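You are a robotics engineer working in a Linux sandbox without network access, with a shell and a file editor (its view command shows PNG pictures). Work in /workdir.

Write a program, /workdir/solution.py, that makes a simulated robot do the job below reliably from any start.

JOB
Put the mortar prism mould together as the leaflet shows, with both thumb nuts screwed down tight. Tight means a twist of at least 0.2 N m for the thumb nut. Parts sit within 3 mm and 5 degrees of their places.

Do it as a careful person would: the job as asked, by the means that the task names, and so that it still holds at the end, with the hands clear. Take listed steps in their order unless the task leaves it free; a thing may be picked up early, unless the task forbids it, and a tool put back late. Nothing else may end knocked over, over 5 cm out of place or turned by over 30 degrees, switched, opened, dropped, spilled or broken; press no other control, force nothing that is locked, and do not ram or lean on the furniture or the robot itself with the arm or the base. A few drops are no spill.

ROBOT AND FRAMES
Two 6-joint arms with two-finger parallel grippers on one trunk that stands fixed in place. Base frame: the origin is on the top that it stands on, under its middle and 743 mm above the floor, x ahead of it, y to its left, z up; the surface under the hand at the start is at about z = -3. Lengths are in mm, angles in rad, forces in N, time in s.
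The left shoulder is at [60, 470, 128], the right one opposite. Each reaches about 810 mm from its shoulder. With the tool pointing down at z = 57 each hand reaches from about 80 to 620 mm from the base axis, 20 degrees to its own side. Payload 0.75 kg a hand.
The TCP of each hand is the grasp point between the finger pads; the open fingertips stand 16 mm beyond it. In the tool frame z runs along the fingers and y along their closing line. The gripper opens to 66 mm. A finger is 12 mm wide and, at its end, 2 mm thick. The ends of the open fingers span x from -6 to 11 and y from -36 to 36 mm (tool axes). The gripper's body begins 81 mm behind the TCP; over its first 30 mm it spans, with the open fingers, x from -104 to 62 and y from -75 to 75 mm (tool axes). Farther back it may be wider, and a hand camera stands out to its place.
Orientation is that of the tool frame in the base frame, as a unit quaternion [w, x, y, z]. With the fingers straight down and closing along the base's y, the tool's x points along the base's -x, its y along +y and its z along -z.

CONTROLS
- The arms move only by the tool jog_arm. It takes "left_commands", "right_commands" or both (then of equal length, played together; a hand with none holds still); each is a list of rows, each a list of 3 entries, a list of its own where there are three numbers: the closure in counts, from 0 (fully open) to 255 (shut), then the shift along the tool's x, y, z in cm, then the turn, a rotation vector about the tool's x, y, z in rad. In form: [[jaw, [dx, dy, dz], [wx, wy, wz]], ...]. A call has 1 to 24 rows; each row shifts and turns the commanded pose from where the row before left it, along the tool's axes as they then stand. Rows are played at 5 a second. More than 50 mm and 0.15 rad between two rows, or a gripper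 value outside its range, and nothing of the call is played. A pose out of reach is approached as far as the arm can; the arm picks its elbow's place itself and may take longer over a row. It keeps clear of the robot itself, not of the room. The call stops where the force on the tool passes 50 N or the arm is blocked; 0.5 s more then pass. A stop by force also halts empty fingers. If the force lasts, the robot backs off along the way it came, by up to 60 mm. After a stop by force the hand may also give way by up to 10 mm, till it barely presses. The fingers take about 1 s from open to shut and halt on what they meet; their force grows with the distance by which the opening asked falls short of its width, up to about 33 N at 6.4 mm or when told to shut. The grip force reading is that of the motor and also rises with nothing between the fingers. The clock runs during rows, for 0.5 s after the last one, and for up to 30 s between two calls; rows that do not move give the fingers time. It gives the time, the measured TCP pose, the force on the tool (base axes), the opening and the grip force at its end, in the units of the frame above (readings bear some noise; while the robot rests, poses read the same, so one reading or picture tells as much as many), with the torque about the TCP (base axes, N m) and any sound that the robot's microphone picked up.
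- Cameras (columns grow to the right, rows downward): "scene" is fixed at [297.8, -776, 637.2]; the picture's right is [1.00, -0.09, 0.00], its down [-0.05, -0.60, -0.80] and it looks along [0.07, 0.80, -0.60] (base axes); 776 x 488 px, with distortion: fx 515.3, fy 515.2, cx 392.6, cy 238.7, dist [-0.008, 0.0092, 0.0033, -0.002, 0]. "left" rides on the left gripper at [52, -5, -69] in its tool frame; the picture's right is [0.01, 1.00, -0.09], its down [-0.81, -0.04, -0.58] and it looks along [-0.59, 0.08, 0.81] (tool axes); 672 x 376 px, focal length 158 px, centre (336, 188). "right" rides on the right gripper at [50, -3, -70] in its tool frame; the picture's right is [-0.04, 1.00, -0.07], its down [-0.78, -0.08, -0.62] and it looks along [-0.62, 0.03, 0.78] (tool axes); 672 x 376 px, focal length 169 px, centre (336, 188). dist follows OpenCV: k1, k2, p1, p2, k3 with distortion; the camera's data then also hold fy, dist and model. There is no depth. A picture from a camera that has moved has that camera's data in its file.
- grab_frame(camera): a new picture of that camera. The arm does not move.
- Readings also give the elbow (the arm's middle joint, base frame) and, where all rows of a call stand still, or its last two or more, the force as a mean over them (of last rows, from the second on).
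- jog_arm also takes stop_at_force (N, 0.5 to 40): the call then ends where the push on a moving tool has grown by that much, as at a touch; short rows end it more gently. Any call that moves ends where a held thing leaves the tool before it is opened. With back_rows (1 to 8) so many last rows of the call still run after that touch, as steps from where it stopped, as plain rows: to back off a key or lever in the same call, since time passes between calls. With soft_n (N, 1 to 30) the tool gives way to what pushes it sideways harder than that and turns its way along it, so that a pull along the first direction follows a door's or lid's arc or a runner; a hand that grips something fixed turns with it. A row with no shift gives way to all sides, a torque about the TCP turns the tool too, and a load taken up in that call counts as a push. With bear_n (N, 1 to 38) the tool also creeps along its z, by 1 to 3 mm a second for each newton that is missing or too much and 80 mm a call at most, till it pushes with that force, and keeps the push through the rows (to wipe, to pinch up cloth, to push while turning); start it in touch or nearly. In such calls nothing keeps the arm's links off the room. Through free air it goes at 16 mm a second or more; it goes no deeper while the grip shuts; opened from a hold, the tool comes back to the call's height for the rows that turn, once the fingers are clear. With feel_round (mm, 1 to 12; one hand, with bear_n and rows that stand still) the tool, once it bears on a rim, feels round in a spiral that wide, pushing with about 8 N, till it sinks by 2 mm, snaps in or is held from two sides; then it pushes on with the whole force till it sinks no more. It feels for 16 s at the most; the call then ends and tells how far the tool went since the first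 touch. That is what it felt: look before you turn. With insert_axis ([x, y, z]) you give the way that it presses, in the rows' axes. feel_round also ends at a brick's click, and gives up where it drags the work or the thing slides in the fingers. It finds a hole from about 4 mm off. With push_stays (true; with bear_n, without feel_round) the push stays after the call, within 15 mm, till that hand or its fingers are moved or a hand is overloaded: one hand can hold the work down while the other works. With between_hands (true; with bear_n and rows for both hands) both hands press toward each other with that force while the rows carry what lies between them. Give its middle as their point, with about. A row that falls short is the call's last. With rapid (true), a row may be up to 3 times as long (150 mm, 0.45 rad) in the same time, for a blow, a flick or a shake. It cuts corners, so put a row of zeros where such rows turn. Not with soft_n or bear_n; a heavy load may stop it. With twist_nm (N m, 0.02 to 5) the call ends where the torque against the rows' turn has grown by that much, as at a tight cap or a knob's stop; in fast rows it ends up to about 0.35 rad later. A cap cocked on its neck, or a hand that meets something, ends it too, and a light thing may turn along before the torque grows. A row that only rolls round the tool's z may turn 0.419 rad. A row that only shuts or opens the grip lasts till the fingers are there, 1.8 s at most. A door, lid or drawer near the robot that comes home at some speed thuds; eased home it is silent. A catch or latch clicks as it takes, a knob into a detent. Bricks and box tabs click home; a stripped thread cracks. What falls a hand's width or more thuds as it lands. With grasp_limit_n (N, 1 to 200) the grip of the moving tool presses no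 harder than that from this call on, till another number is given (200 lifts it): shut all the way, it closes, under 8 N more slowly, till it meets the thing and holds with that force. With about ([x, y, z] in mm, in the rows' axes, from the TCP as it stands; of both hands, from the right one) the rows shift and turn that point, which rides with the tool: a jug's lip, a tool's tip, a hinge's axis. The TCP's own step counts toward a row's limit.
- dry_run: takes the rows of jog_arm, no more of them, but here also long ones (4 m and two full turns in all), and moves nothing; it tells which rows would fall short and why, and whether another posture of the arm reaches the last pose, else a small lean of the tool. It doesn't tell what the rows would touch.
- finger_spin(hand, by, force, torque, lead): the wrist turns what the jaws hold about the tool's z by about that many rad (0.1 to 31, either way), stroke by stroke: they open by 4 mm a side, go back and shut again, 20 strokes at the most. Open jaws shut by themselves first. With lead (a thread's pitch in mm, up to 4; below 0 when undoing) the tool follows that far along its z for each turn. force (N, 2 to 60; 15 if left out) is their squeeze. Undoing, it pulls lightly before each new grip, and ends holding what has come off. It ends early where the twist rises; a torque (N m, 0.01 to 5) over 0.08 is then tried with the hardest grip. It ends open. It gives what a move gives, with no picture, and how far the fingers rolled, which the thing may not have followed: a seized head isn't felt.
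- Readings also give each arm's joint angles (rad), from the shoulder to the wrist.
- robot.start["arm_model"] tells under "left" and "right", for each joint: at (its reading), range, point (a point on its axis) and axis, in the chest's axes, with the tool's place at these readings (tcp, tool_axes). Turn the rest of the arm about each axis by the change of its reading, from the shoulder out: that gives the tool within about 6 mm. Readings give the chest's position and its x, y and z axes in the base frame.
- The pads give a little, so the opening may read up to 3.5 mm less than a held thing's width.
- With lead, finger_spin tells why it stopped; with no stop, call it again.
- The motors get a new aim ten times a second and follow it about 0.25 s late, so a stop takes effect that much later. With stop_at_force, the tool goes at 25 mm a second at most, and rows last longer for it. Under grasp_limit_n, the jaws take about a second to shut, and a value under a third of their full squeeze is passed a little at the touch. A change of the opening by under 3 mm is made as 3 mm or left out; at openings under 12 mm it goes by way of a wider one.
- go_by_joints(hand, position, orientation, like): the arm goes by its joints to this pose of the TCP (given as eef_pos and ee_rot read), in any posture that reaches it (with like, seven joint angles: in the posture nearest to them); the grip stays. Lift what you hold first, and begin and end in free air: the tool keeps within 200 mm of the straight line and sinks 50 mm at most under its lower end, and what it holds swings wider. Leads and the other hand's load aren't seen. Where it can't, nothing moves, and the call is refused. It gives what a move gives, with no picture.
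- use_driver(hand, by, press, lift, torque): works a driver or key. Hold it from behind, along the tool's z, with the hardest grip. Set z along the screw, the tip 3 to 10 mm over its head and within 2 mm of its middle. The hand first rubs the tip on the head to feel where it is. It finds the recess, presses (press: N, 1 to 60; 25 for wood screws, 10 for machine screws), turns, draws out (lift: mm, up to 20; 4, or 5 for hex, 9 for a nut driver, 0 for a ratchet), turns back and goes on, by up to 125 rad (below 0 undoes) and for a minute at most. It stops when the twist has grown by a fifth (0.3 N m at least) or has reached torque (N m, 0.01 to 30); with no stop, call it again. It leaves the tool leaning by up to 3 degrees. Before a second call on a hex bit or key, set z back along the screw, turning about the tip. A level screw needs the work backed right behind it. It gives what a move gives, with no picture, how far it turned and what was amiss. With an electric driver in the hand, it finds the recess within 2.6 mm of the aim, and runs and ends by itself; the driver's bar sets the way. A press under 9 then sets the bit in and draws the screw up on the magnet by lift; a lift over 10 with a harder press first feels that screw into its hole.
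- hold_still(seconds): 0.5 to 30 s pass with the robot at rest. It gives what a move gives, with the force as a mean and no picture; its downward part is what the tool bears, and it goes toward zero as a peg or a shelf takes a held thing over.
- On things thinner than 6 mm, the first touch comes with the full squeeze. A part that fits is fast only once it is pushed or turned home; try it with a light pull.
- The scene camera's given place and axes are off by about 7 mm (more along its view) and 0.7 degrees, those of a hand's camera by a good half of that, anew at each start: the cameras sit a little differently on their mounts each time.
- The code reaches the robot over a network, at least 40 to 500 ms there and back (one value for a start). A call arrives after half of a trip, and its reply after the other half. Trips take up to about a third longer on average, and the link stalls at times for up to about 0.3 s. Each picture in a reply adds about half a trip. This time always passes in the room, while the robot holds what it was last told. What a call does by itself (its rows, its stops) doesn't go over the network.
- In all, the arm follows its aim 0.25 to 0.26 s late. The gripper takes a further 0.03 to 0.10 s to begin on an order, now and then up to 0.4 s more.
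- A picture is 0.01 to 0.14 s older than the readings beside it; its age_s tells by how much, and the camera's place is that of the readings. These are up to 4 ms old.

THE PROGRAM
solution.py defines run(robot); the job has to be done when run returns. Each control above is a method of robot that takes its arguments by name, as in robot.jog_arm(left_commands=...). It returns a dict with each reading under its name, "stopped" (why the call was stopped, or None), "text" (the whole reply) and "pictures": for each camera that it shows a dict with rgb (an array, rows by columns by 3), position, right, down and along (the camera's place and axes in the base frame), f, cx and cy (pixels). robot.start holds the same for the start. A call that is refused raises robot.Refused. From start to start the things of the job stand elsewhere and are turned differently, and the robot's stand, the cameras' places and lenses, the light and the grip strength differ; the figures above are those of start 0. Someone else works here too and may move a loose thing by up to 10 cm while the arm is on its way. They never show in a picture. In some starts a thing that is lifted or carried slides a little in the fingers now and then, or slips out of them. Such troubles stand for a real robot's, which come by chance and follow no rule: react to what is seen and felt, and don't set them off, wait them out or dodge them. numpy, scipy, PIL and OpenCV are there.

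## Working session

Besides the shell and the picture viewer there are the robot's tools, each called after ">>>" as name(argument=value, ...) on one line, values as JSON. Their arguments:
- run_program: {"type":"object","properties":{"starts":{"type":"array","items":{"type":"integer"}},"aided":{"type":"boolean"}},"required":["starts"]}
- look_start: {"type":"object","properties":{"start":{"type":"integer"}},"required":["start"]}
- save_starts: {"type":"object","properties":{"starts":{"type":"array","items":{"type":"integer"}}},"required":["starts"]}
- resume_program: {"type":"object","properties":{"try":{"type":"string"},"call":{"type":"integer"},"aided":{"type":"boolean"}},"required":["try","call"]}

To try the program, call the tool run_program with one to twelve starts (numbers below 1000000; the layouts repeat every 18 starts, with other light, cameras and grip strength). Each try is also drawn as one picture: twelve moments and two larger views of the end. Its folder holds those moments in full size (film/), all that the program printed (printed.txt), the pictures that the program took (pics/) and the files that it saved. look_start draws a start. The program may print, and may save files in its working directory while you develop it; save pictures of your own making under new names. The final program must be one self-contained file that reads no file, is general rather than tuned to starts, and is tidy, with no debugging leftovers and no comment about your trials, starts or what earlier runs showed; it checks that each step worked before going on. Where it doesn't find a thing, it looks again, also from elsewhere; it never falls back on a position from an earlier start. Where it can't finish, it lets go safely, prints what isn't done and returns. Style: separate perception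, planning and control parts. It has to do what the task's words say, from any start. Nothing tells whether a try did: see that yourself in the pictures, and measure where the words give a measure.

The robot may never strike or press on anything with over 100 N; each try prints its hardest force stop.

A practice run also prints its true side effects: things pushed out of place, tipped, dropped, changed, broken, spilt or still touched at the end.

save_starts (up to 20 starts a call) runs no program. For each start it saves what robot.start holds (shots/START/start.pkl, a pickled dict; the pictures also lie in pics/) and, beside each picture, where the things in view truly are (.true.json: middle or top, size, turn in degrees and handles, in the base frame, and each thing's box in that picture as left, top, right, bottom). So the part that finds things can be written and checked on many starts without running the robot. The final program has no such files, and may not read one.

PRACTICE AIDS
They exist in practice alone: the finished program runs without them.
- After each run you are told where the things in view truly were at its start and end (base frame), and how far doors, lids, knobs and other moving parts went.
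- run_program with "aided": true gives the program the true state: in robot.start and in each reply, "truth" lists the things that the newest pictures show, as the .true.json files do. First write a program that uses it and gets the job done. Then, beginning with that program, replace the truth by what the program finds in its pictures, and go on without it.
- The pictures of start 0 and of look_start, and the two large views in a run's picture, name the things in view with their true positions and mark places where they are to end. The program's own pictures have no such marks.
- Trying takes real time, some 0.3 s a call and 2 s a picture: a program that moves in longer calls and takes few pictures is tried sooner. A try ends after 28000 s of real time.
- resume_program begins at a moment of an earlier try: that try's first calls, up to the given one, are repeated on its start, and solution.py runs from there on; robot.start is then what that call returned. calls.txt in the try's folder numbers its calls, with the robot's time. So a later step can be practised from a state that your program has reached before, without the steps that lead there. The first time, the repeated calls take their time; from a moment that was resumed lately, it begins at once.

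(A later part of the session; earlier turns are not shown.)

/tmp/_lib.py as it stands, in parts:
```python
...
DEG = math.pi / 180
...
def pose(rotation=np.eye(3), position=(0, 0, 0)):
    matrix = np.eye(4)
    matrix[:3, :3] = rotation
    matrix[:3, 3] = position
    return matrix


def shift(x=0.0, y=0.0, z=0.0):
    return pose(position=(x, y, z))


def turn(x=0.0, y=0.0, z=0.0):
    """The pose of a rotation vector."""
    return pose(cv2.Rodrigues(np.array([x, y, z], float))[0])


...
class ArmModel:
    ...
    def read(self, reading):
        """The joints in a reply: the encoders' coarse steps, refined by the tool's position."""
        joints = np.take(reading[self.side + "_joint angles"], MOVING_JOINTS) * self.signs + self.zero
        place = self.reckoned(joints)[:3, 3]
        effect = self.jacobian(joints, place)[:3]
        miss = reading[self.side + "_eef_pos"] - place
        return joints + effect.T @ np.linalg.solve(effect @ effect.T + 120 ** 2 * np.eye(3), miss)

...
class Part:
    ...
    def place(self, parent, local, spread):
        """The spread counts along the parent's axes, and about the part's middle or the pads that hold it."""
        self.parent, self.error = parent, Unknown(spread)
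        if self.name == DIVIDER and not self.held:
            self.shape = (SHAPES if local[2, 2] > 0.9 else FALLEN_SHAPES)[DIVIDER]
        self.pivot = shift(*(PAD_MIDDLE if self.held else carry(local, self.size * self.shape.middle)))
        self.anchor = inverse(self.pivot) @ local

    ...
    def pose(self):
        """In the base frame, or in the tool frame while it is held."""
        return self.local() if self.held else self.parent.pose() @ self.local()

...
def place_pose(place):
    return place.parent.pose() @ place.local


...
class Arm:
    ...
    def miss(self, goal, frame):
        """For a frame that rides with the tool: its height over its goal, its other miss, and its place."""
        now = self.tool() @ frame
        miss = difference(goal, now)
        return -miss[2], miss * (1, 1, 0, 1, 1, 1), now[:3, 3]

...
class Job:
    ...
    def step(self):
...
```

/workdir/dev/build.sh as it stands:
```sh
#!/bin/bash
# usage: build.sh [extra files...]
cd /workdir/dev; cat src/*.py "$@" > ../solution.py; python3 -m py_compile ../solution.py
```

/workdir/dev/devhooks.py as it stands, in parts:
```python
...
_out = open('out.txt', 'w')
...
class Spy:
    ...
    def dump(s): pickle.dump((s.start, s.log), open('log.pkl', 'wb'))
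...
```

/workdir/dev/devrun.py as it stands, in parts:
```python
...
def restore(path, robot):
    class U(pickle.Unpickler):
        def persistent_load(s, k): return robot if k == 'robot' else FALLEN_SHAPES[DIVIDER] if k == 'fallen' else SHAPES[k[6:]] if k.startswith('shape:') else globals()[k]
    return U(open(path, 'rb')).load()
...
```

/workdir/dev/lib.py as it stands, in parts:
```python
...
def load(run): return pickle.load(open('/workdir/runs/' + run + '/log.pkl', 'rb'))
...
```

```bash
cd /workdir/dev; cat src/10_shapes.py | sed -n 1,241p | grep -nE 'DIVIDER|GROOVE|def seats|def is_in|PAD_MIDDLE|WALL' | cut -c1-200; cat lib.py; cat mv.py
```

```text
81:WALL_HEIGHT = 40.0
84:WALL_INNER, GROOVE_FLOOR, WALL_OUTER, WALL_Y = -31.05, -27.65, -20.1, 86.0
86:GROOVES = (-75.3, -25.1, 25.1, 75.3)
87:DIVIDER_X, DIVIDER_Y, CHAMFER, RACK_TOP = 82.5, 4.35, 0.5, 9.0
111:    shape = Shape((WALL_OUTER, 0, WALL_HEIGHT / 2))
112:    shape.boxes += [((GROOVE_FLOOR, -WALL_Y, 0), (WALL_OUTER, WALL_Y, WALL_HEIGHT)),
113:                    ((GROOVE_FLOOR, -FOOT_Y, 0), (FOOT_END, FOOT_Y, FOOT_TOP))]
114:    shape.ridges = [((x, -WALL_Y, z), (x, WALL_Y, z)) for x in (WALL_OUTER, WALL_INNER) for z in (WALL_HEIGHT, 0)]
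115:    marks = [-WALL_Y] + [y + side * 6.7 for y in GROOVES for side in (-1, 1)] + [WALL_Y]
117:        shape.boxes.append(((WALL_INNER, start, 0), (WALL_OUTER, end, WALL_HEIGHT)))
118:        shape.line((WALL_INNER, start, WALL_HEIGHT), (WALL_INNER, end, WALL_HEIGHT), int(end - start) // 3)
119:        shape.line((WALL_INNER, start, 0), (WALL_INNER, end, 0), int(end - start) // 8, 0.1)
120:    for y in GROOVES:
121:        shape.line((GROOVE_FLOOR, y - 6.7, WALL_HEIGHT), (GROOVE_FLOOR, y + 6.7, WALL_HEIGHT), 3)
123:            shape.line((WALL_INNER, y + side * 6.7, WALL_HEIGHT), (GROOVE_FLOOR, y + side * 6.7, WALL_HEIGHT), 2)
124:            shape.line((WALL_INNER, y + side * 5.4, 0), (WALL_INNER, y + side * 5.4, 35), 4, 0.5)
126:        shape.line((WALL_INNER, side * WALL_Y, WALL_HEIGHT), (WALL_OUTER, side * WALL_Y, WALL_HEIGHT), 4)
127:        for x in (WALL_INNER, WALL_OUTER):
128:            shape.line((x, side * WALL_Y, 0), (x, side * WALL_Y, WALL_HEIGHT), 6, 0.5)
129:        shape.line((WALL_OUTER, side * FOOT_Y, 0), (WALL_OUTER, side * WALL_Y, 0), 6, 0.1)
130:        shape.line((WALL_OUTER, side * FOOT_Y, FOOT_TOP), (FOOT_END, side * FOOT_Y, FOOT_TOP), 10)
133:    shape.line((WALL_OUTER, -WALL_Y, WALL_HEIGHT), (WALL_OUTER, WALL_Y, WALL_HEIGHT), 44)
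134:    shape.line((WALL_OUTER, -FOOT_Y, FOOT_TOP), (WALL_OUTER, FOOT_Y, FOOT_TOP), 10, 0.5)
141:    shape = Shape((0, 0, WALL_HEIGHT / 2))
142:    shape.boxes.append(((-DIVIDER_X, -DIVIDER_Y, 0), (DIVIDER_X, DIVIDER_Y, WALL_HEIGHT)))
143:    shape.ridges = [((-DIVIDER_X, DIVIDER_Y, WALL_HEIGHT), (DIVIDER_X, DIVIDER_Y, WALL_HEIGHT))]
144:    shape.rectangle(DIVIDER_X, DIVIDER_Y, WALL_HEIGHT, (40, 7))
145:    shape.rectangle(DIVIDER_X, DIVIDER_Y, 0, *((10, 2), 0.1) if standing else ((40, 7), 1))
146:    for x, y in itertools.product((-DIVIDER_X, DIVIDER_X), (-DIVIDER_Y, DIVIDER_Y)):
147:        shape.line((x, y, 0), (x, y, WALL_HEIGHT), *(8, 0.5) if standing else (14, 1))
226:BASE, PLATE, DIVIDER, NUT, LEAFLET, RACK = "base", "end plate", "divider", "thumb nut", "leaflet", "rack"
227:SHAPES = {BASE: base_shape(), PLATE: plate_shape(), DIVIDER: divider_shape(), NUT: nut_shape(),
229:FALLEN_SHAPES = {**SHAPES, DIVIDER: divider_shape(False)}
230:KIT = {PLATE: 2, NUT: 2, DIVIDER: 4}     # in the leaflet's order
231:GRIP_WIDTH = {PLATE: WALL_OUTER - WALL_INNER, DIVIDER: 2 * (DIVIDER_Y + CHAMFER), NUT: 2 * HEAD_RADIUS}
232:EDGE_WIDTH = {PLATE: FOOT_TOP, DIVIDER: WALL_HEIGHT}
234:LYING = {PLATE: (WALL_OUTER - WALL_INNER, 90, 180), DIVIDER: (DIVIDER_Y + 2 * CHAMFER, 90, 90), NUT: (12.3, 85.5, 0)}
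239:WEIGHT = {PLATE: 6.3, DIVIDER: 5.0, NUT: 1.0}
import glob, pickle, sys, os
_src = ''.join(open(f).read() for f in sorted(glob.glob('/workdir/dev/src/*.py')))
exec(compile(_src, '/tmp/_lib.py', 'exec')); open('/tmp/_lib.py', 'w').write(_src)
np.set_printoptions(suppress=True, linewidth=220, precision=1)
_h = open('/workdir/dev/devhooks.py').read().replace("open('out.txt', 'w')", "sys.stdout"); exec(_h)
ArmModel.bench_yellowness = 0.0; ArmModel.strength = 11.3; ArmModel.half_view = 1.15; Part.tries = 0
def load(run): return pickle.load(open('/workdir/runs/' + run + '/log.pkl', 'rb'))
class Replay:
    Refused = KeyError
    def __init__(s, run): s.start, s.log = load(run); s.n = 0; s.last = s.start
    def __getattr__(s, name):
        def call(**k):
            if name == 'grab_frame':
                while s.log[s.n][0] != name: s.n += 1
            elif s.log[s.n][0] != name: return s.last
            s.last = s.log[s.n][2]; s.n += 1; return s.last
        return call
def restore(run, n, robot=None):
    class U(pickle.Unpickler):
        def persistent_load(s, k): return robot if k == 'robot' else FALLEN_SHAPES[DIVIDER] if k == 'fallen' else SHAPES[k[6:]] if k.startswith('shape:') else globals()[k]
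    return U(open('/workdir/runs/%s/job_%04d.pkl' % (run, n), 'rb')).load()
def views_in(job, log, a, b):
    out = []
    for i in range(a, min(b, len(log))):
        n, k, r = log[i]
        if n == 'grab_frame' and k['camera'] != 'scene':
            side = k['camera']; m = job.arms[side].model; m.forget_drift(0.5)
            op = next(log[j][2][side + '_gripper_width'] for j in range(i, -1, -1) if side + '_gripper_width' in log[j][2])
            v = View(m, r['pictures'][side], op); v.n = i + 1; out.append(v)
    return out
def sheet(views, parts, crop=None, z=2):
    ims = [draw(v, parts, z=z) for v in views]
    if crop: ims = [im[crop[1] * z:crop[3] * z, crop[0] * z:crop[2] * z] for im in ims]
    ims += [ims[0] * 0] * (len(ims) % 2 * (len(ims) > 1))
    im = np.vstack([np.hstack(ims[i:i + 2]) for i in range(0, len(ims), 2)])
    f = min(1, 1800 / im.shape[1]); cv2.imwrite('/tmp/a.png', cv2.resize(im, None, fx=f, fy=f, interpolation=cv2.INTER_AREA))
import sys,glob,cv2,numpy as np
R='/workdir/runs/'+sys.argv[1]+'/'
ims=[cv2.imread(glob.glob(R+'v%03d*'%int(i))[0]) for i in sys.argv[2:]]
if len(ims)>1:
    ims+=[ims[0]*0]*(len(ims)%2); im=cv2.resize(np.vstack([np.hstack(ims[i:i+2]) for i in range(0,len(ims),2)]),None,fx=.7,fy=.7,interpolation=cv2.INTER_AREA)
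else: im=ims[0]
cv2.imwrite('/tmp/a.png',im)
```

```bash
cd /workdir/runs/033_start132; sed -n 1164,1258p out.txt | cut -c1-170; cd /workdir/dev; python3 mv.py 033_start132 121 122 127 128
```

```text
DELIVER divider 997 [('right', (0, 20), array([367., -92.,   5.]))]
       swung right [ 1.06  0.63  1.21 -0.42  1.26 -1.67] [366.1 -93.9 113.2 | 171.77 -29.34 30.51]
       nudge [-2.3 2.9 -0.0 | -0.28 0.12 -0.20] rise -13.6 stir 0.0 z 105.5 press -0.2 [0.5 0.6 0.4] [10.  7.  2.  0.  2. 16.]
       nudge [-2.3 -0.9 -0.0 | -0.66 0.06 -0.46] rise -8.6 stir 0.0 z 94.6 press -0.3 [0.8 0.8 0.7] [ 8.  7. -1.  0.  3. 16.]
       nudge [3.2 2.0 -0.0 | 0.39 -0.82 -0.29] rise 0.0 stir 0.0 z 91.6 press -2.6 [0.8 0.9 0.5] [  8.   3.  -2. -10.  -4.  23.]
       nudge [2.5 1.1 0.0 | 0.27 -0.75 -0.06] rise 0.0 stir 0.0 z 92.2 press -2.0 [0.8 0.9 0.5] [ 6.  3. -3. -5.  1. 18.]
  [118] load 0.61 [-0.0 0.6 0.0 | 0.06 0.00 -0.73] 9.2
  [119] bearings 0.70 [-0.6 0.1 0.0 | -0.00 -0.00 0.01] [0.3 -0.1 0.4 | 0.12 -0.11 0.08]
       nudge [-0.6 0.3 -0.0 | -0.06 -0.02 -0.58] rise -8.8 stir 0.0 z 85.0 press -0.7 [0.8 0.8 0.7] [ 7.  6. -1. -2.  5. 19.]
       nudge [-0.8 0.7 -0.0 | -0.16 0.05 -0.10] rise -4.3 stir 0.0 z 80.3 press -0.6 [0.8 0.9 0.6] [ 6.  4.  3.  2.  1. 15.]
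  [120] load 0.62 [0.0 0.0 0.0 | 0.01 0.00 0.00] 9.2
  [121] bearings 0.67 [-0.3 -0.3 0.0 | -0.00 -0.00 0.05] [-0.0 -0.1 0.5 | 0.07 -0.05 0.04]
     ins h 47.8 behind 0.0
       nudge [-0.6 -0.3 -0.0 | -0.08 0.01 0.17] rise -3.4 stir 0.0 z 75.1 press -0.8 [0.8 0.4 0.8] [ 6.  9. -7.  0. 10.  9.]
     ins h 42.8 behind 0.0
       nudge [1.5 1.3 -0.0 | -0.02 -0.29 0.15] rise -0.0 stir 0.0 z 72.4 press -2.5 [0.8 0.4 0.8] [ 6.  3. -8. -2.  1. 12.]
     ins h 40.1 behind 0.0
       nudge [1.1 1.4 -0.0 | 0.19 -0.29 0.05] rise -0.0 stir 0.0 z 72.7 press -2.5 [0.8 0.4 0.8] [ 6.  3. -8. -3.  0. 15.]
     ins h 40.4 behind 0.3
       nudge [0.5 0.5 -0.0 | 0.02 -0.13 -0.07] rise -2.0 stir 0.0 z 71.4 press -0.7 [0.8 0.4 0.8] [ 4.  7. -8. -2.  5. 16.]
     ins h 39.1 behind 0.9
       nudge [0.5 -0.9 -0.0 | -0.11 0.03 -0.25] rise -0.0 stir 0.0 z 70.6 press -2.9 [0.8 0.4 0.8] [ 5.  5. -7. -5.  6. 18.]
     ins h 38.3 behind 0.0
       nudge [-0.0 -0.6 -0.0 | -0.05 0.05 -0.06] rise -2.0 stir 0.0 z 69.5 press -0.0 [0.8 0.4 0.8] [ 5.  9. -8. -3.  5. 15.]
     ins h 37.2 behind 1.0
       nudge [-0.1 0.0 -0.0 | 0.11 0.08 0.12] rise -2.0 stir 0.0 z 68.3 press 0.2 [0.8 0.5 0.8] [ 1. 12. -8.  5. -1. 12.]
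     ins h 36.0 behind 1.7
       nudge [0.3 0.6 -0.0 | 0.73 0.29 -0.13] rise -2.0 stir 0.0 z 67.1 press 5.3 [0.8 0.2 0.8] [  1.  18. -12.   3.   6.  17.]
     ins h 34.8 behind 2.3
       nudge [0.3 0.1 -0.0 | 0.54 0.33 -0.29] rise -3.5 stir 0.0 z 60.1 press 0.8 [0.8 0.7 0.8] [  1.  13. -12.   5.   6.  17.]
  [122] end 9.25
   not inserted 27.8
       nudge [0.0 0.0 0.0 | 0.00 0.00 0.00] rise 5.0 stir 0.0 z 60.0 press -3.2 [0. 0. 0.] [  1.   3. -21.   5.   5.  17.]
       nudge [0.0 -0.1 0.0 | -0.00 -0.00 -0.01] rise 5.0 stir 0.0 z 60.6 press -7.3 [0.  0.  0.3] [  0.  -9. -25.   3.  -1.  17.]
       nudge [0.3 -0.1 0.0 | 0.11 -0.09 0.12] rise 5.0 stir 0.0 z 61.8 press -9.3 [0.  0.  0.5] [  0. -19. -28.   0.   1.  18.]
       nudge [0.4 -0.6 0.0 | 0.14 -0.17 0.03] rise 5.0 stir 0.0 z 63.8 press -11.6 [0.  0.1 0.7] [  0. -30. -29.   1.   2.  19.]
       nudge [-0.5 -0.6 0.0 | 0.24 -0.03 -0.04] rise 5.0 stir 0.0 z 70.8 press -13.2 [0.  0.6 0.9] [  1. -31. -28.   1.  -1.  15.]
       nudge [-1.0 -0.7 0.0 | -0.13 0.16 0.25] rise 5.0 stir 0.0 z 80.9 press -11.4 [0.  0.8 1. ] [  1. -28. -18.  -1.   4.   2.]
       nudge [-1.9 -4.5 0.0 | -1.20 0.43 0.61] rise 5.0 stir 0.0 z 86.5 press -11.3 [0.  0.9 0.7] [  1. -25. -21.   1.   9.   5.]
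       nudge [-0.6 -1.0 0.0 | -0.26 0.05 -0.32] rise 5.0 stir 0.0 z 91.6 press -11.0 [0.  0.9 0.9] [  1. -26. -19.  -2.   5.   6.]
       nudge [-2.7 -0.7 -0.0 | -0.03 0.52 -0.48] rise -9.8 stir 0.0 z 94.8 press -4.5 [0.  0.4 0.4] [ -5. -11.  -1.   1.   0.  17.]
       nudge [-3.5 -3.6 -0.0 | -0.84 0.64 -0.48] rise -10.2 stir 0.0 z 87.1 press -1.5 [0.  0.1 0.7] [-5.  1. -6.  4.  9. 14.]
       nudge [1.5 3.6 -0.0 | 0.46 -0.34 -0.00] rise -5.2 stir 0.0 z 82.5 press -2.9 [0.  0.5 0.5] [-5.  4. -2.  1. -8. 18.]
       nudge [1.9 2.2 -0.0 | 0.35 -0.53 0.01] rise -2.2 stir 0.0 z 81.4 press -1.2 [0.  0.5 0.3] [-5.  6.  2. -2. -2. 18.]
  [123] load 0.51 [-0.0 -0.5 -0.0 | -0.05 -0.00 0.49] 9.2
  [124] bearings 0.68 [0.3 -0.5 0.0 | 0.01 0.00 0.20] [-0.3 -0.2 0.3 | -0.18 0.22 -0.04]
     ins h 48.4 behind 0.0
       nudge [0.8 -1.3 -0.0 | 0.02 -0.01 0.80] rise -3.7 stir 0.0 z 75.7 press -0.3 [0.  0.8 0.7] [-5.  5. -1. -3.  5.  6.]
     ins h 42.7 behind 0.0
       nudge [1.6 1.5 -0.0 | 0.61 -0.11 0.60] rise -0.0 stir 0.0 z 73.0 press -3.2 [0.  0.8 0.7] [-4.  0. -3. -5. -3.  5.]
     ins h 39.9 behind 0.0
       nudge [1.4 1.7 -0.0 | 0.76 -0.20 0.30] rise -0.0 stir 0.0 z 73.0 press -4.2 [0.  0.8 0.7] [-3. -0. -2. -7. -4. 10.]
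     ins h 40.0 behind 0.0
       nudge [0.4 0.6 -0.0 | 0.53 -0.08 -0.11] rise -2.0 stir 0.0 z 71.7 press -2.7 [0.  0.7 0.7] [-3.  2. -3. -5. -1. 13.]
     ins h 38.6 behind 0.7
       nudge [-0.2 0.1 -0.0 | 0.49 0.05 -0.22] rise -2.0 stir 0.0 z 70.6 press 1.1 [0.  0.5 0.7] [-2.  5. -2. -3.  6. 17.]
     ins h 37.6 behind 1.6
       nudge [-1.7 -1.2 -0.0 | 0.22 0.28 -0.31] rise -2.0 stir 0.0 z 70.4 press 1.6 [0.  0.2 0.7] [-3. 11. -3.  2.  7. 13.]
     ins h 37.4 behind 3.2
       nudge [-1.4 -0.8 -0.0 | 0.32 0.29 -0.08] rise -2.0 stir 0.0 z 67.5 press 0.9 [0.  0.6 0.7] [-3. 12. -3.  4.  9. 12.]
     ins h 34.5 behind 2.0
       nudge [-0.8 -0.6 -0.0 | 0.57 0.06 -0.07] rise -3.5 stir 0.0 z 62.7 press -0.2 [0.  0.8 0.7] [-3. 11. -3.  6.  9. 12.]
  [125] end 9.25
   not inserted 29.8
       nudge [0.0 0.0 0.0 | 0.00 0.00 0.00] rise 5.0 stir 0.0 z 60.8 press -6.0 [0.  0.  0.1] [ -1.  -4. -11.   3.   5.   9.]
       nudge [-0.1 0.7 0.0 | 0.16 -0.23 0.34] rise 5.0 stir 0.0 z 61.0 press -8.7 [0.  0.  0.1] [ -0. -14. -18.   2.   5.   8.]
       nudge [0.0 0.4 0.0 | 0.06 -0.39 0.19] rise 5.0 stir 0.0 z 61.7 press -10.5 [0.  0.  0.4] [  0. -25. -21.   0.   2.   7.]
       nudge [-0.0 -0.2 0.0 | -0.01 -0.52 0.22] rise 5.0 stir 0.0 z 66.7 press -11.8 [0.3 0.3 0.8] [  0. -30. -20.   3.   2.  12.]
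       nudge [-0.8 -1.2 0.0 | -0.17 -0.25 -0.36] rise 5.0 stir 0.0 z 74.1 press -11.7 [0.3 0.7 0.9] [  0. -29. -17.   4.   2.  16.]
       nudge [-1.3 -1.1 0.0 | -0.30 -0.07 -0.27] rise 5.0 stir 0.0 z 79.3 press -10.8 [0.3 0.8 1. ] [  0. -30. -16.   1.   4.  14.]
       nudge [-0.1 -1.3 0.0 | -0.40 -0.38 0.07] rise 5.0 stir 0.0 z 84.7 press -10.9 [0.3 0.9 0.7] [  0. -27. -20.   0.   9.   9.]
       nudge [0.1 -0.6 0.0 | -0.47 -0.26 0.19] rise 5.0 stir 0.0 z 89.7 press -10.8 [0.3 0.4 0.9] [  0. -33. -12.  -1.   2.   8.]
       nudge [-3.9 -1.3 -0.0 | -0.25 0.62 -0.47] rise -11.5 stir 0.0 z 95.3 press -1.2 [0.3 0.1 0.5] [-6. -6.  3.  6.  0. 18.]
       nudge [-3.7 -1.9 -0.0 | -0.56 0.58 -0.55] rise -10.2 stir 0.0 z 87.2 press -2.1 [0.2 0.1 0.8] [-5.  6. -1.  4.  5. 19.]
       nudge [2.1 2.8 -0.0 | 0.19 -0.67 -0.11] rise -4.8 stir 0.0 z 79.7 press -0.5 [0.1 0.6 0.6] [-3.  2.  2.  0.  0. 15.]
  [126] load 0.49 [0.0 -0.0 0.0 | -0.00 -0.00 0.16] 9.2
  [127] bearings 0.63 [0.3 -0.2 0.0 | 0.00 0.00 0.01] [-0.2 -0.1 0.4 | -0.09 0.11 -0.03]
     ins h 45.9 behind 0.0
       nudge [1.1 0.7 -0.0 | -0.16 -0.78 0.60] rise -2.4 stir 0.0 z 75.7 press -0.3 [0.1 0.9 0.5] [-1. -2.  5.  3. -1.  8.]
     ins h 42.0 behind 0.0
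       nudge [0.2 0.8 -0.0 | 0.08 -0.64 0.46] rise -0.0 stir 0.0 z 74.1 press -0.4 [0.1 0.9 0.5] [-1. -2. -0.  2.  7.  2.]
     ins h 40.5 behind 0.0
       nudge [0.3 0.2 -0.0 | -0.16 -0.61 0.34] rise -2.0 stir 0.0 z 74.1 press -2.3 [0.1 0.4 0.5] [-1.  3. -0.  0.  2.  0.]
     ins h 40.4 behind 1.9
       nudge [0.3 -0.1 -0.0 | -0.25 -0.61 0.19] rise -2.0 stir 0.0 z 72.2 press -1.6 [0.1 0.4 0.5] [-1.  7. -2. -1.  5. 10.]
     ins h 38.5 behind 1.8
       nudge [0.3 -0.3 -0.0 | -0.16 -0.66 -0.52] rise -2.0 stir 0.0 z 67.0 press -1.1 [0.1 0.8 0.5] [-0.  2. -2. -1.  1. 16.]
  [128] end -5.5
   not inserted 33.6
       nudge [0.0 0.0 0.0 | 0.00 0.00 0.00] rise 5.0 stir 0.0 z 66.9 press -6.3 [0. 0. 0.] [ -0.  -7. -12.  -1.   2.  13.]
       nudge [0.1 0.1 0.0 | 0.02 -0.02 0.11] rise 5.0 stir 0.0 z 69.6 press -8.5 [0.  0.  0.5] [ -0. -17. -13.  -1.  -2.  12.]
       nudge [-1.1 -1.7 0.0 | -0.24 0.18 0.12] rise 5.0 stir 0.0 z 72.4 press -10.4 [0.  0.  0.8] [ -1. -27. -11.  -1.  -2.   8.]
       nudge [-0.5 -1.1 0.0 | 0.11 -0.06 0.18] rise 5.0 stir 0.0 z 77.6 press -10.6 [0.  0.5 0.7] [ -1. -29. -13.  -1.   2.  13.]
       nudge [-0.5 -0.9 0.0 | -0.07 0.09 -0.31] rise 5.0 stir 0.0 z 82.8 press -10.1 [0.  0.8 0.3] [ -1. -26. -21.  -2.   5.  16.]
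       nudge [0.1 -0.0 0.0 | -0.14 0.15 -0.27] rise 5.0 stir 0.0 z 88.2 press -10.5 [0.  0.6 0.7] [ -1. -29. -18.  -2.   2.  19.]
```

View /tmp/a.png

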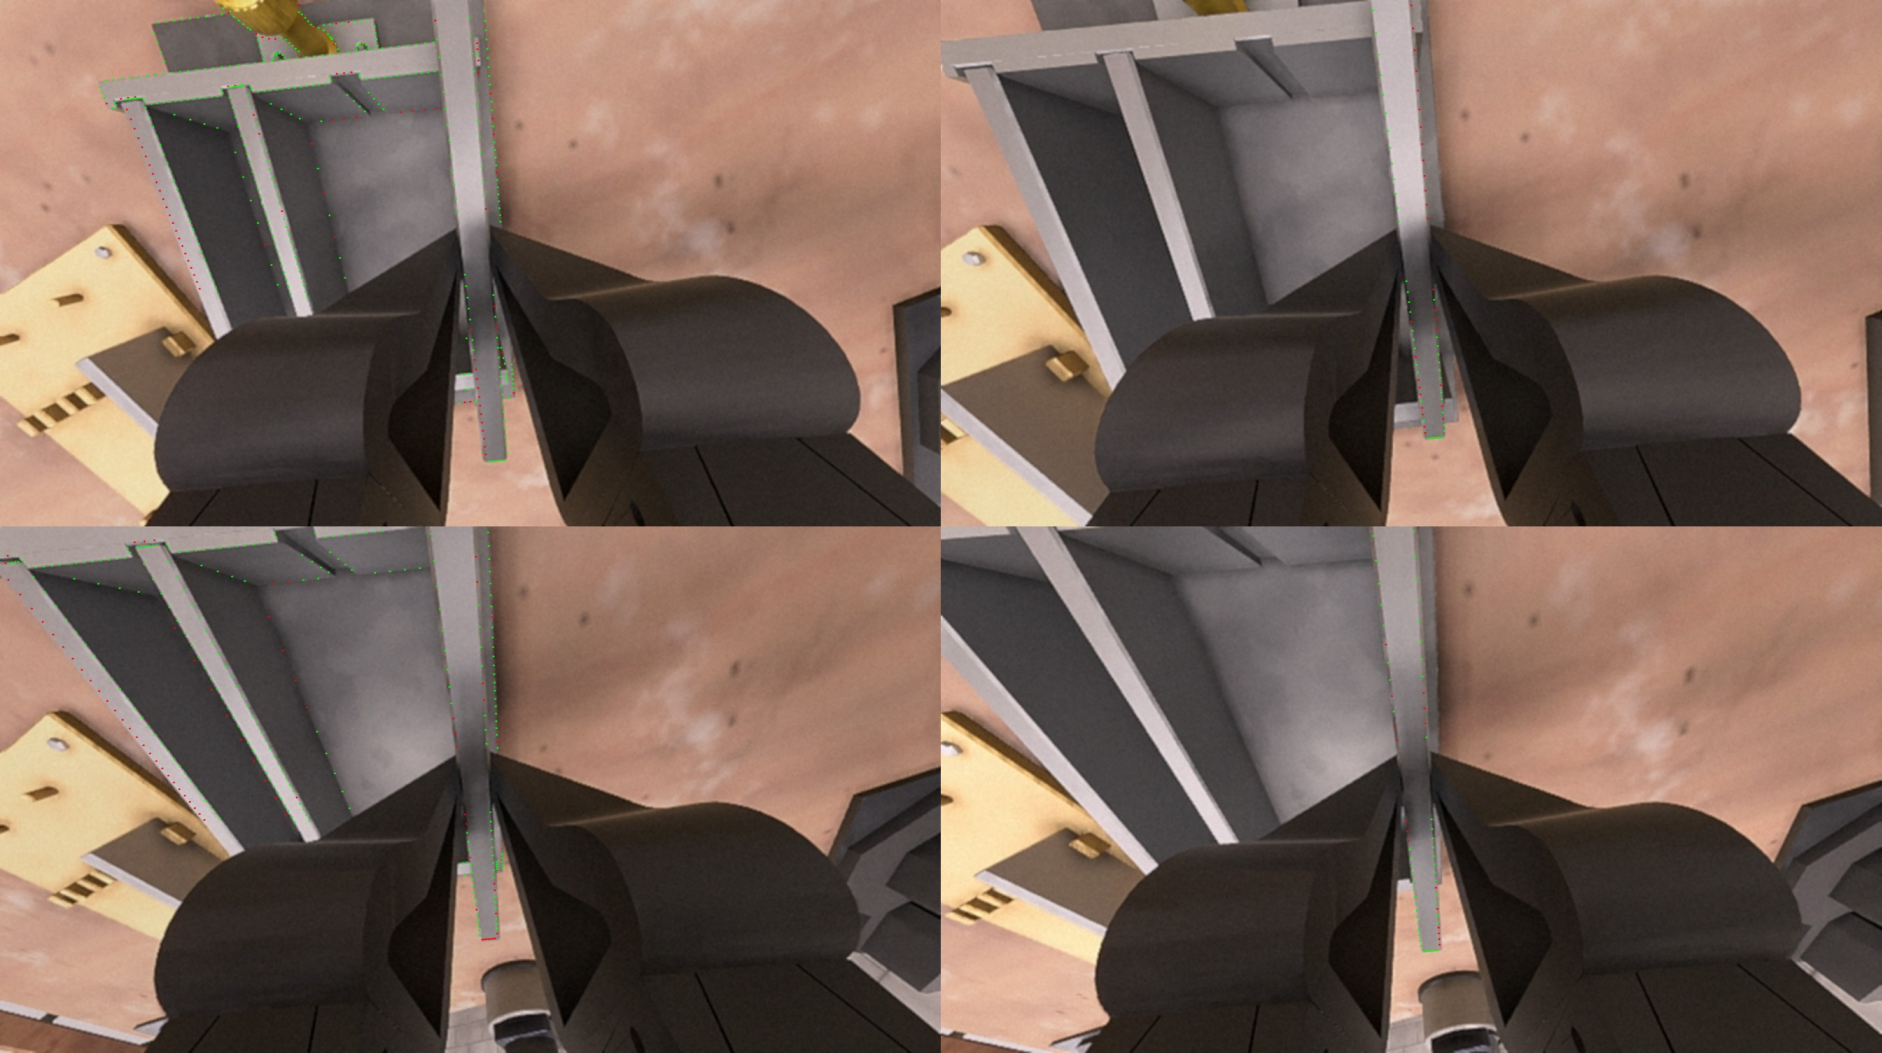

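```bash
cd /workdir/dev; cat > st.py <<'E'
import sys,glob,re,collections
rows=[]
for run in sys.argv[1:]:
  for d in sorted(glob.glob('/workdir/runs/%s_start*'%run)):
    cur=None
    for l in open(d+'/out.txt'):
        if l.startswith('DELIVER divider'):
            m=re.findall(r"\('(\w+)', \((\d), (-?\d+)\), array\(\[([^\]]*)\]",l)
            cur=[d.split('start')[1],l.split()[2],m[0][0],int(m[0][2]),m[0][3].replace(' ',''),[]] if len(m)==1 else None
            if cur: rows.append(cur)
        elif l.startswith(('SAVED','TROUBLE')): cur=None
        elif cur:
            if re.match(r'\s+\[\d+\] end',l): cur[5].append(l.split()[2])
            elif l.startswith('   not inserted'): cur[5].append('X')
            elif l.startswith('   inserted'): cur[5].append('OK')
st=collections.defaultdict(lambda:[0,0])
for r in rows:
    first=[x for x in r[5] if x in('X','OK')][:1]
    if not first: continue
    st[r[2],r[3]][0]+=1; st[r[2],r[3]][1]+=first==['X']
    if first==['X']: print(*r[:5],' '.join(r[5]))
for k in sorted(st): print(k,st[k])
E
python3 st.py 030 031 032 033
```

```text
100 630 left 10 291.,79.,6. 7.25 X -5.25 X 0.0 0.0 OK
103 1059 right 20 435.,-114.,10. -5.5 X 6.75 X -0.0 -0.0 OK
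104 652 left 10 157.,31.,5. 0.0 9.75 X -12.5 X 2.5 X
106 882 left 10 213.,87.,9. 0.0 7.0 X
111 1180 left 20 368.,-22.,11. 6.25 0.0 7.75 X
112 967 left 10 214.,112.,2. 4.25 X -6.5 X 5.0 X
112 1195 left 10 226.,21.,2. 3.75 8.5 X -7.25 X 0.0 0.0 OK
113 655 left 20 268.,-6.,6. 4.0 5.25 X -0.0 -0.0 OK
115 753 left 20 365.,-19.,5. 6.0 -0.0 5.5 X
115 836 right 10 305.,-93.,5. 5.0 X -0.0 -0.0 OK
116 634 left 20 353.,-2.,2. 4.75 3.25 X -0.0 -0.0 OK
116 774 left 20 291.,-82.,3. 6.0 X -0.0 -0.0 OK
117 1024 left 30 227.,-90.,6. -0.0 -0.0 13.5 X -0.0 -0.0 OK
120 845 right 20 437.,-161.,10. -3.75 X 4.25 X -0.0 -3.75 X
121 641 right 10 280.,-118.,9. -6.25 X 0.0 0.0 OK
121 767 right 10 331.,-116.,9. -5.5 X 0.0 0.0 OK
123 833 left -10 124.,-92.,5. 0.0 12.0 X 3.75 X -0.0 -0.0 OK
123 946 left -10 172.,-83.,5. 5.0 X -0.0 -0.0 OK
125 823 left 20 333.,3.,0. 6.75 X -0.0 -0.0 OK
125 904 left 20 302.,-34.,0. 3.75 X 0.0 0.0 OK
127 877 right 20 376.,-197.,3. -5.75 X 3.75 X -3.75 X
127 1209 right 10 367.,-95.,4. 3.25 -5.75 X 5.5 X 7.25 -5.25 X
130 781 left 10 227.,20.,-0. 4.75 5.5 X -4.75 X 0.0 0.0 OK
130 878 left 20 233.,-26.,-0. 6.5 0.0 7.25 X
131 813 left 0 162.,3.,4. 2.5 X
131 893 left 20 163.,2.,4. 7.25 X 5.5 X -7.25 X
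132 775 left 30 381.,-47.,5. 0.0 6.5 X
132 864 right 10 367.,-91.,5. 7.75 X 7.25 X -6.75 X
132 997 right 20 367.,-92.,5. 9.25 X 9.25 X -5.5 X
132 1123 right 20 367.,-92.,5. 2.25 X -10.25 X 8.0 X
132 1257 right 20 367.,-92.,5. 6.75 X -8.25 X 3.0 X
132 1415 right 20 367.,-92.,5. -4.75 X 6.25 X -4.0 X
132 1542 right 20 367.,-92.,5. 10.25 X 2.75 X -7.25 X
133 791 left 30 301.,-92.,7. 8.25 X -0.0 -0.0 0.0 X 0.0 0.0 -0.0 X
136 721 left 20 290.,29.,6. 7.5 2.25 X
136 810 right 10 288.,-73.,6. 7.25 0.0 10.0 X
136 927 right 10 288.,-74.,6. 5.75 X -0.0 -0.0 OK
136 1069 left 20 288.,-21.,6. 3.75 4.0 X -0.0 -0.0 OK
137 714 left 0 185.,-27.,3. -0.0 5.0 X
142 854 left 10 224.,39.,6. -2.25 9.25 X -0.0 -0.0 OK
('left', -10) [9, 2]
('left', 0) [7, 2]
('left', 10) [36, 7]
('left', 20) [66, 11]
('left', 30) [9, 3]
('left', 40) [2, 0]
('right', 0) [1, 0]
('right', 10) [34, 7]
('right', 20) [21, 8]
```

```bash
cd /workdir/dev; cat > devtrial.py <<'E'
def run(robot):
    robot = Spy(robot)
    lines = open('/workdir/dev/trial.txt').read().split('\n')
    open('/workdir/dev/trial.txt', 'w').write('\n'.join(lines[1:]))
    x, y, yaw = map(float, lines[0].split())
    job = restore(RESUME, robot); robot.n = int(RESUME[-8:-4])
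    class Done(Exception): pass
    real = Job.lower_into_grooves
    def once(self, place):
        s = np.sign(self.arm.load.pose()[0, 0])
        ok = real(self, place._replace(local=place.local @ shift(s * x, s * y) @ turn(z=yaw * DEG)))
        raise Done(ok, self.arm.miss(place_pose(place), self.arm.load.pose())[0] - place.entry)
    Job.lower_into_grooves = once
    try: job.step()
    except Done as d:
        _out.flush()
        ends = [l.split()[2] for l in open('out.txt') if '] end' in l]
        open('/workdir/dev/trial_out.txt', 'a').write('%s %s %s %s\n' % (RESUME[-22:], lines[0], d.args, ends))
    robot.dump()
E
sed -i "s#RESUME = '[^']*'#RESUME = '/workdir/runs/033_start132/job_0997.pkl'#" devhooks.py devrun.py; grep -n "RESUME =" devhooks.py devrun.py
printf '0 0 0\n-1 0 0\n-2 0 0\n-3 0 0\n0 1.2 0\n0 -1.2 0\n' > trial.txt; rm -f trial_out.txt; ./build.sh devhooks.py devrun.py devtrial.py
```

```text
devrun.py:29:_t0 = time.time(); RESUME = '/workdir/runs/033_start132/job_0997.pkl'; MOST_TROUBLES = 12
```

>>> resume_program(try="033_start132", call=997)

```text
start 132: the program ran to its end; ended at 1705 s after 21 calls; force stops 0; side effects: prism wall is still touched; picture: runs/034_start132/film.png
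truly, at the start (base frame, mm): mould base middle [389.0, -25.0, 10.0], turned -20.0 degrees; end plate middle [193.0, -268.0, 14.0], turned 61.0 degrees; end plate middle [332.0, -429.0, 14.0], turned -103.0 degrees; mould divider middle [322.0, 276.0, 22.0], turned 2.0 degrees; mould divider middle [323.0, 232.0, 22.0], turned 2.0 degrees; mould divider middle [325.0, 189.0, 22.0], turned 2.0 degrees; mould divider middle [326.0, 145.0, 22.0], turned 2.0 degrees; thumb nut middle [261.0, 326.0, 7.0], turned 140.0 degrees; thumb nut middle [430.0, 360.0, 7.0], turned -163.0 degrees; leaflet middle [686.0, -170.0, 119.0], turned -79.0 degrees
truly, at the end (base frame, mm): mould base middle [389.0, -25.0, 10.0], turned -20.0 degrees; end plate middle [297.0, 8.0, 27.0], turned 160.0 degrees; end plate middle [481.0, -58.0, 27.0], turned -20.0 degrees; mould divider middle [414.0, 43.0, 27.0], turned 160.0 degrees; mould divider middle [398.0, -2.0, 27.0], turned 160.0 degrees; mould divider middle [365.0, -91.0, 60.0], turned 160.0 degrees; mould divider middle [326.0, 145.0, 22.0], turned 2.0 degrees; thumb nut middle [290.0, 11.0, 38.0], turned 33.0 degrees; thumb nut middle [489.0, -60.0, 38.0], turned -11.0 degrees; leaflet middle [686.0, -170.0, 119.0], turned -79.0 degrees
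```

>>> resume_program(try="033_start132", call=997)

```text
start 132: the program ran to its end; ended at 1702 s after 19 calls; force stops 0; side effects: prism wall is still touched; picture: runs/035_start132/film.png
truly, at the start (base frame, mm): mould base middle [389.0, -25.0, 10.0], turned -20.0 degrees; end plate middle [193.0, -268.0, 14.0], turned 61.0 degrees; end plate middle [332.0, -429.0, 14.0], turned -103.0 degrees; mould divider middle [322.0, 276.0, 22.0], turned 2.0 degrees; mould divider middle [323.0, 232.0, 22.0], turned 2.0 degrees; mould divider middle [325.0, 189.0, 22.0], turned 2.0 degrees; mould divider middle [326.0, 145.0, 22.0], turned 2.0 degrees; thumb nut middle [261.0, 326.0, 7.0], turned 140.0 degrees; thumb nut middle [430.0, 360.0, 7.0], turned -163.0 degrees; leaflet middle [686.0, -170.0, 119.0], turned -79.0 degrees
truly, at the end (base frame, mm): mould base middle [389.0, -25.0, 10.0], turned -20.0 degrees; end plate middle [297.0, 8.0, 27.0], turned 160.0 degrees; end plate middle [481.0, -58.0, 27.0], turned -20.0 degrees; mould divider middle [414.0, 43.0, 27.0], turned 160.0 degrees; mould divider middle [398.0, -2.0, 27.0], turned 160.0 degrees; mould divider middle [364.0, -91.0, 58.0], turned 160.0 degrees; mould divider middle [326.0, 145.0, 22.0], turned 2.0 degrees; thumb nut middle [290.0, 11.0, 38.0], turned 33.0 degrees; thumb nut middle [489.0, -60.0, 38.0], turned -11.0 degrees; leaflet middle [686.0, -170.0, 119.0], turned -79.0 degrees
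```

>>> resume_program(try="033_start132", call=997)

```text
start 132: the program ran to its end; ended at 1701 s after 18 calls; force stops 0; side effects: prism wall is still touched; picture: runs/036_start132/film.png
truly, at the start (base frame, mm): mould base middle [389.0, -25.0, 10.0], turned -20.0 degrees; end plate middle [193.0, -268.0, 14.0], turned 61.0 degrees; end plate middle [332.0, -429.0, 14.0], turned -103.0 degrees; mould divider middle [322.0, 276.0, 22.0], turned 2.0 degrees; mould divider middle [323.0, 232.0, 22.0], turned 2.0 degrees; mould divider middle [325.0, 189.0, 22.0], turned 2.0 degrees; mould divider middle [326.0, 145.0, 22.0], turned 2.0 degrees; thumb nut middle [261.0, 326.0, 7.0], turned 140.0 degrees; thumb nut middle [430.0, 360.0, 7.0], turned -163.0 degrees; leaflet middle [686.0, -170.0, 119.0], turned -79.0 degrees
truly, at the end (base frame, mm): mould base middle [389.0, -25.0, 10.0], turned -20.0 degrees; end plate middle [297.0, 8.0, 27.0], turned 160.0 degrees; end plate middle [481.0, -58.0, 27.0], turned -20.0 degrees; mould divider middle [414.0, 43.0, 27.0], turned 160.0 degrees; mould divider middle [398.0, -2.0, 27.0], turned 160.0 degrees; mould divider middle [363.0, -90.0, 57.0], turned 160.0 degrees; mould divider middle [326.0, 145.0, 22.0], turned 2.0 degrees; thumb nut middle [290.0, 11.0, 38.0], turned 33.0 degrees; thumb nut middle [489.0, -60.0, 38.0], turned -11.0 degrees; leaflet middle [686.0, -170.0, 119.0], turned -79.0 degrees
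```

>>> resume_program(try="033_start132", call=997)

```text
start 132: the program ran to its end; ended at 1699 s after 16 calls; force stops 0; side effects: prism wall is still touched; picture: runs/037_start132/film.png
truly, at the start (base frame, mm): mould base middle [389.0, -25.0, 10.0], turned -20.0 degrees; end plate middle [193.0, -268.0, 14.0], turned 61.0 degrees; end plate middle [332.0, -429.0, 14.0], turned -103.0 degrees; mould divider middle [322.0, 276.0, 22.0], turned 2.0 degrees; mould divider middle [323.0, 232.0, 22.0], turned 2.0 degrees; mould divider middle [325.0, 189.0, 22.0], turned 2.0 degrees; mould divider middle [326.0, 145.0, 22.0], turned 2.0 degrees; thumb nut middle [261.0, 326.0, 7.0], turned 140.0 degrees; thumb nut middle [430.0, 360.0, 7.0], turned -163.0 degrees; leaflet middle [686.0, -170.0, 119.0], turned -79.0 degrees
truly, at the end (base frame, mm): mould base middle [389.0, -25.0, 10.0], turned -20.0 degrees; end plate middle [297.0, 8.0, 27.0], turned 160.0 degrees; end plate middle [481.0, -58.0, 27.0], turned -20.0 degrees; mould divider middle [414.0, 43.0, 27.0], turned 160.0 degrees; mould divider middle [398.0, -2.0, 27.0], turned 160.0 degrees; mould divider middle [362.0, -91.0, 61.0], turned 160.0 degrees; mould divider middle [326.0, 145.0, 22.0], turned 2.0 degrees; thumb nut middle [290.0, 11.0, 38.0], turned 33.0 degrees; thumb nut middle [489.0, -60.0, 38.0], turned -11.0 degrees; leaflet middle [686.0, -170.0, 119.0], turned -79.0 degrees
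```

```bash
cd /workdir/dev; cat trial_out.txt
```

```text
_start132/job_0997.pkl 0 0 0 (False, np.float64(-4.861588222924553)) ['3.75']
_start132/job_0997.pkl -1 0 0 (False, np.float64(-6.385157754320861)) ['-7.0']
_start132/job_0997.pkl -2 0 0 (False, np.float64(-7.245211523167967)) ['-6.75']
_start132/job_0997.pkl -3 0 0 (False, np.float64(-4.704142509944404)) ['4.25', '-5.0']
```

```bash
cd /workdir/dev; printf -- '-0.5 0 0\n-0.5 1.2 0\n-0.5 -1.2 0\n' > trial.txt; cd ../runs; python3 - <<'E'
import pickle,cv2,numpy as np
ims=[]
for r in ('034','035'):
    s,log=pickle.load(open(r+'_start132/log.pkl','rb'))
    p=[x[2]['pictures']['right']['rgb'] for x in log if x[0]=='grab_frame'][-1][:,:,::-1]
    ims.append(np.hstack([cv2.resize(np.ascontiguousarray(p[y:y+70,x:x+90]),None,fx=8,fy=8,interpolation=cv2.INTER_CUBIC) for x,y in((280,0),(305,260))]))
cv2.imwrite('/tmp/a.png',np.vstack(ims))
E
```

```text
(no output)
```

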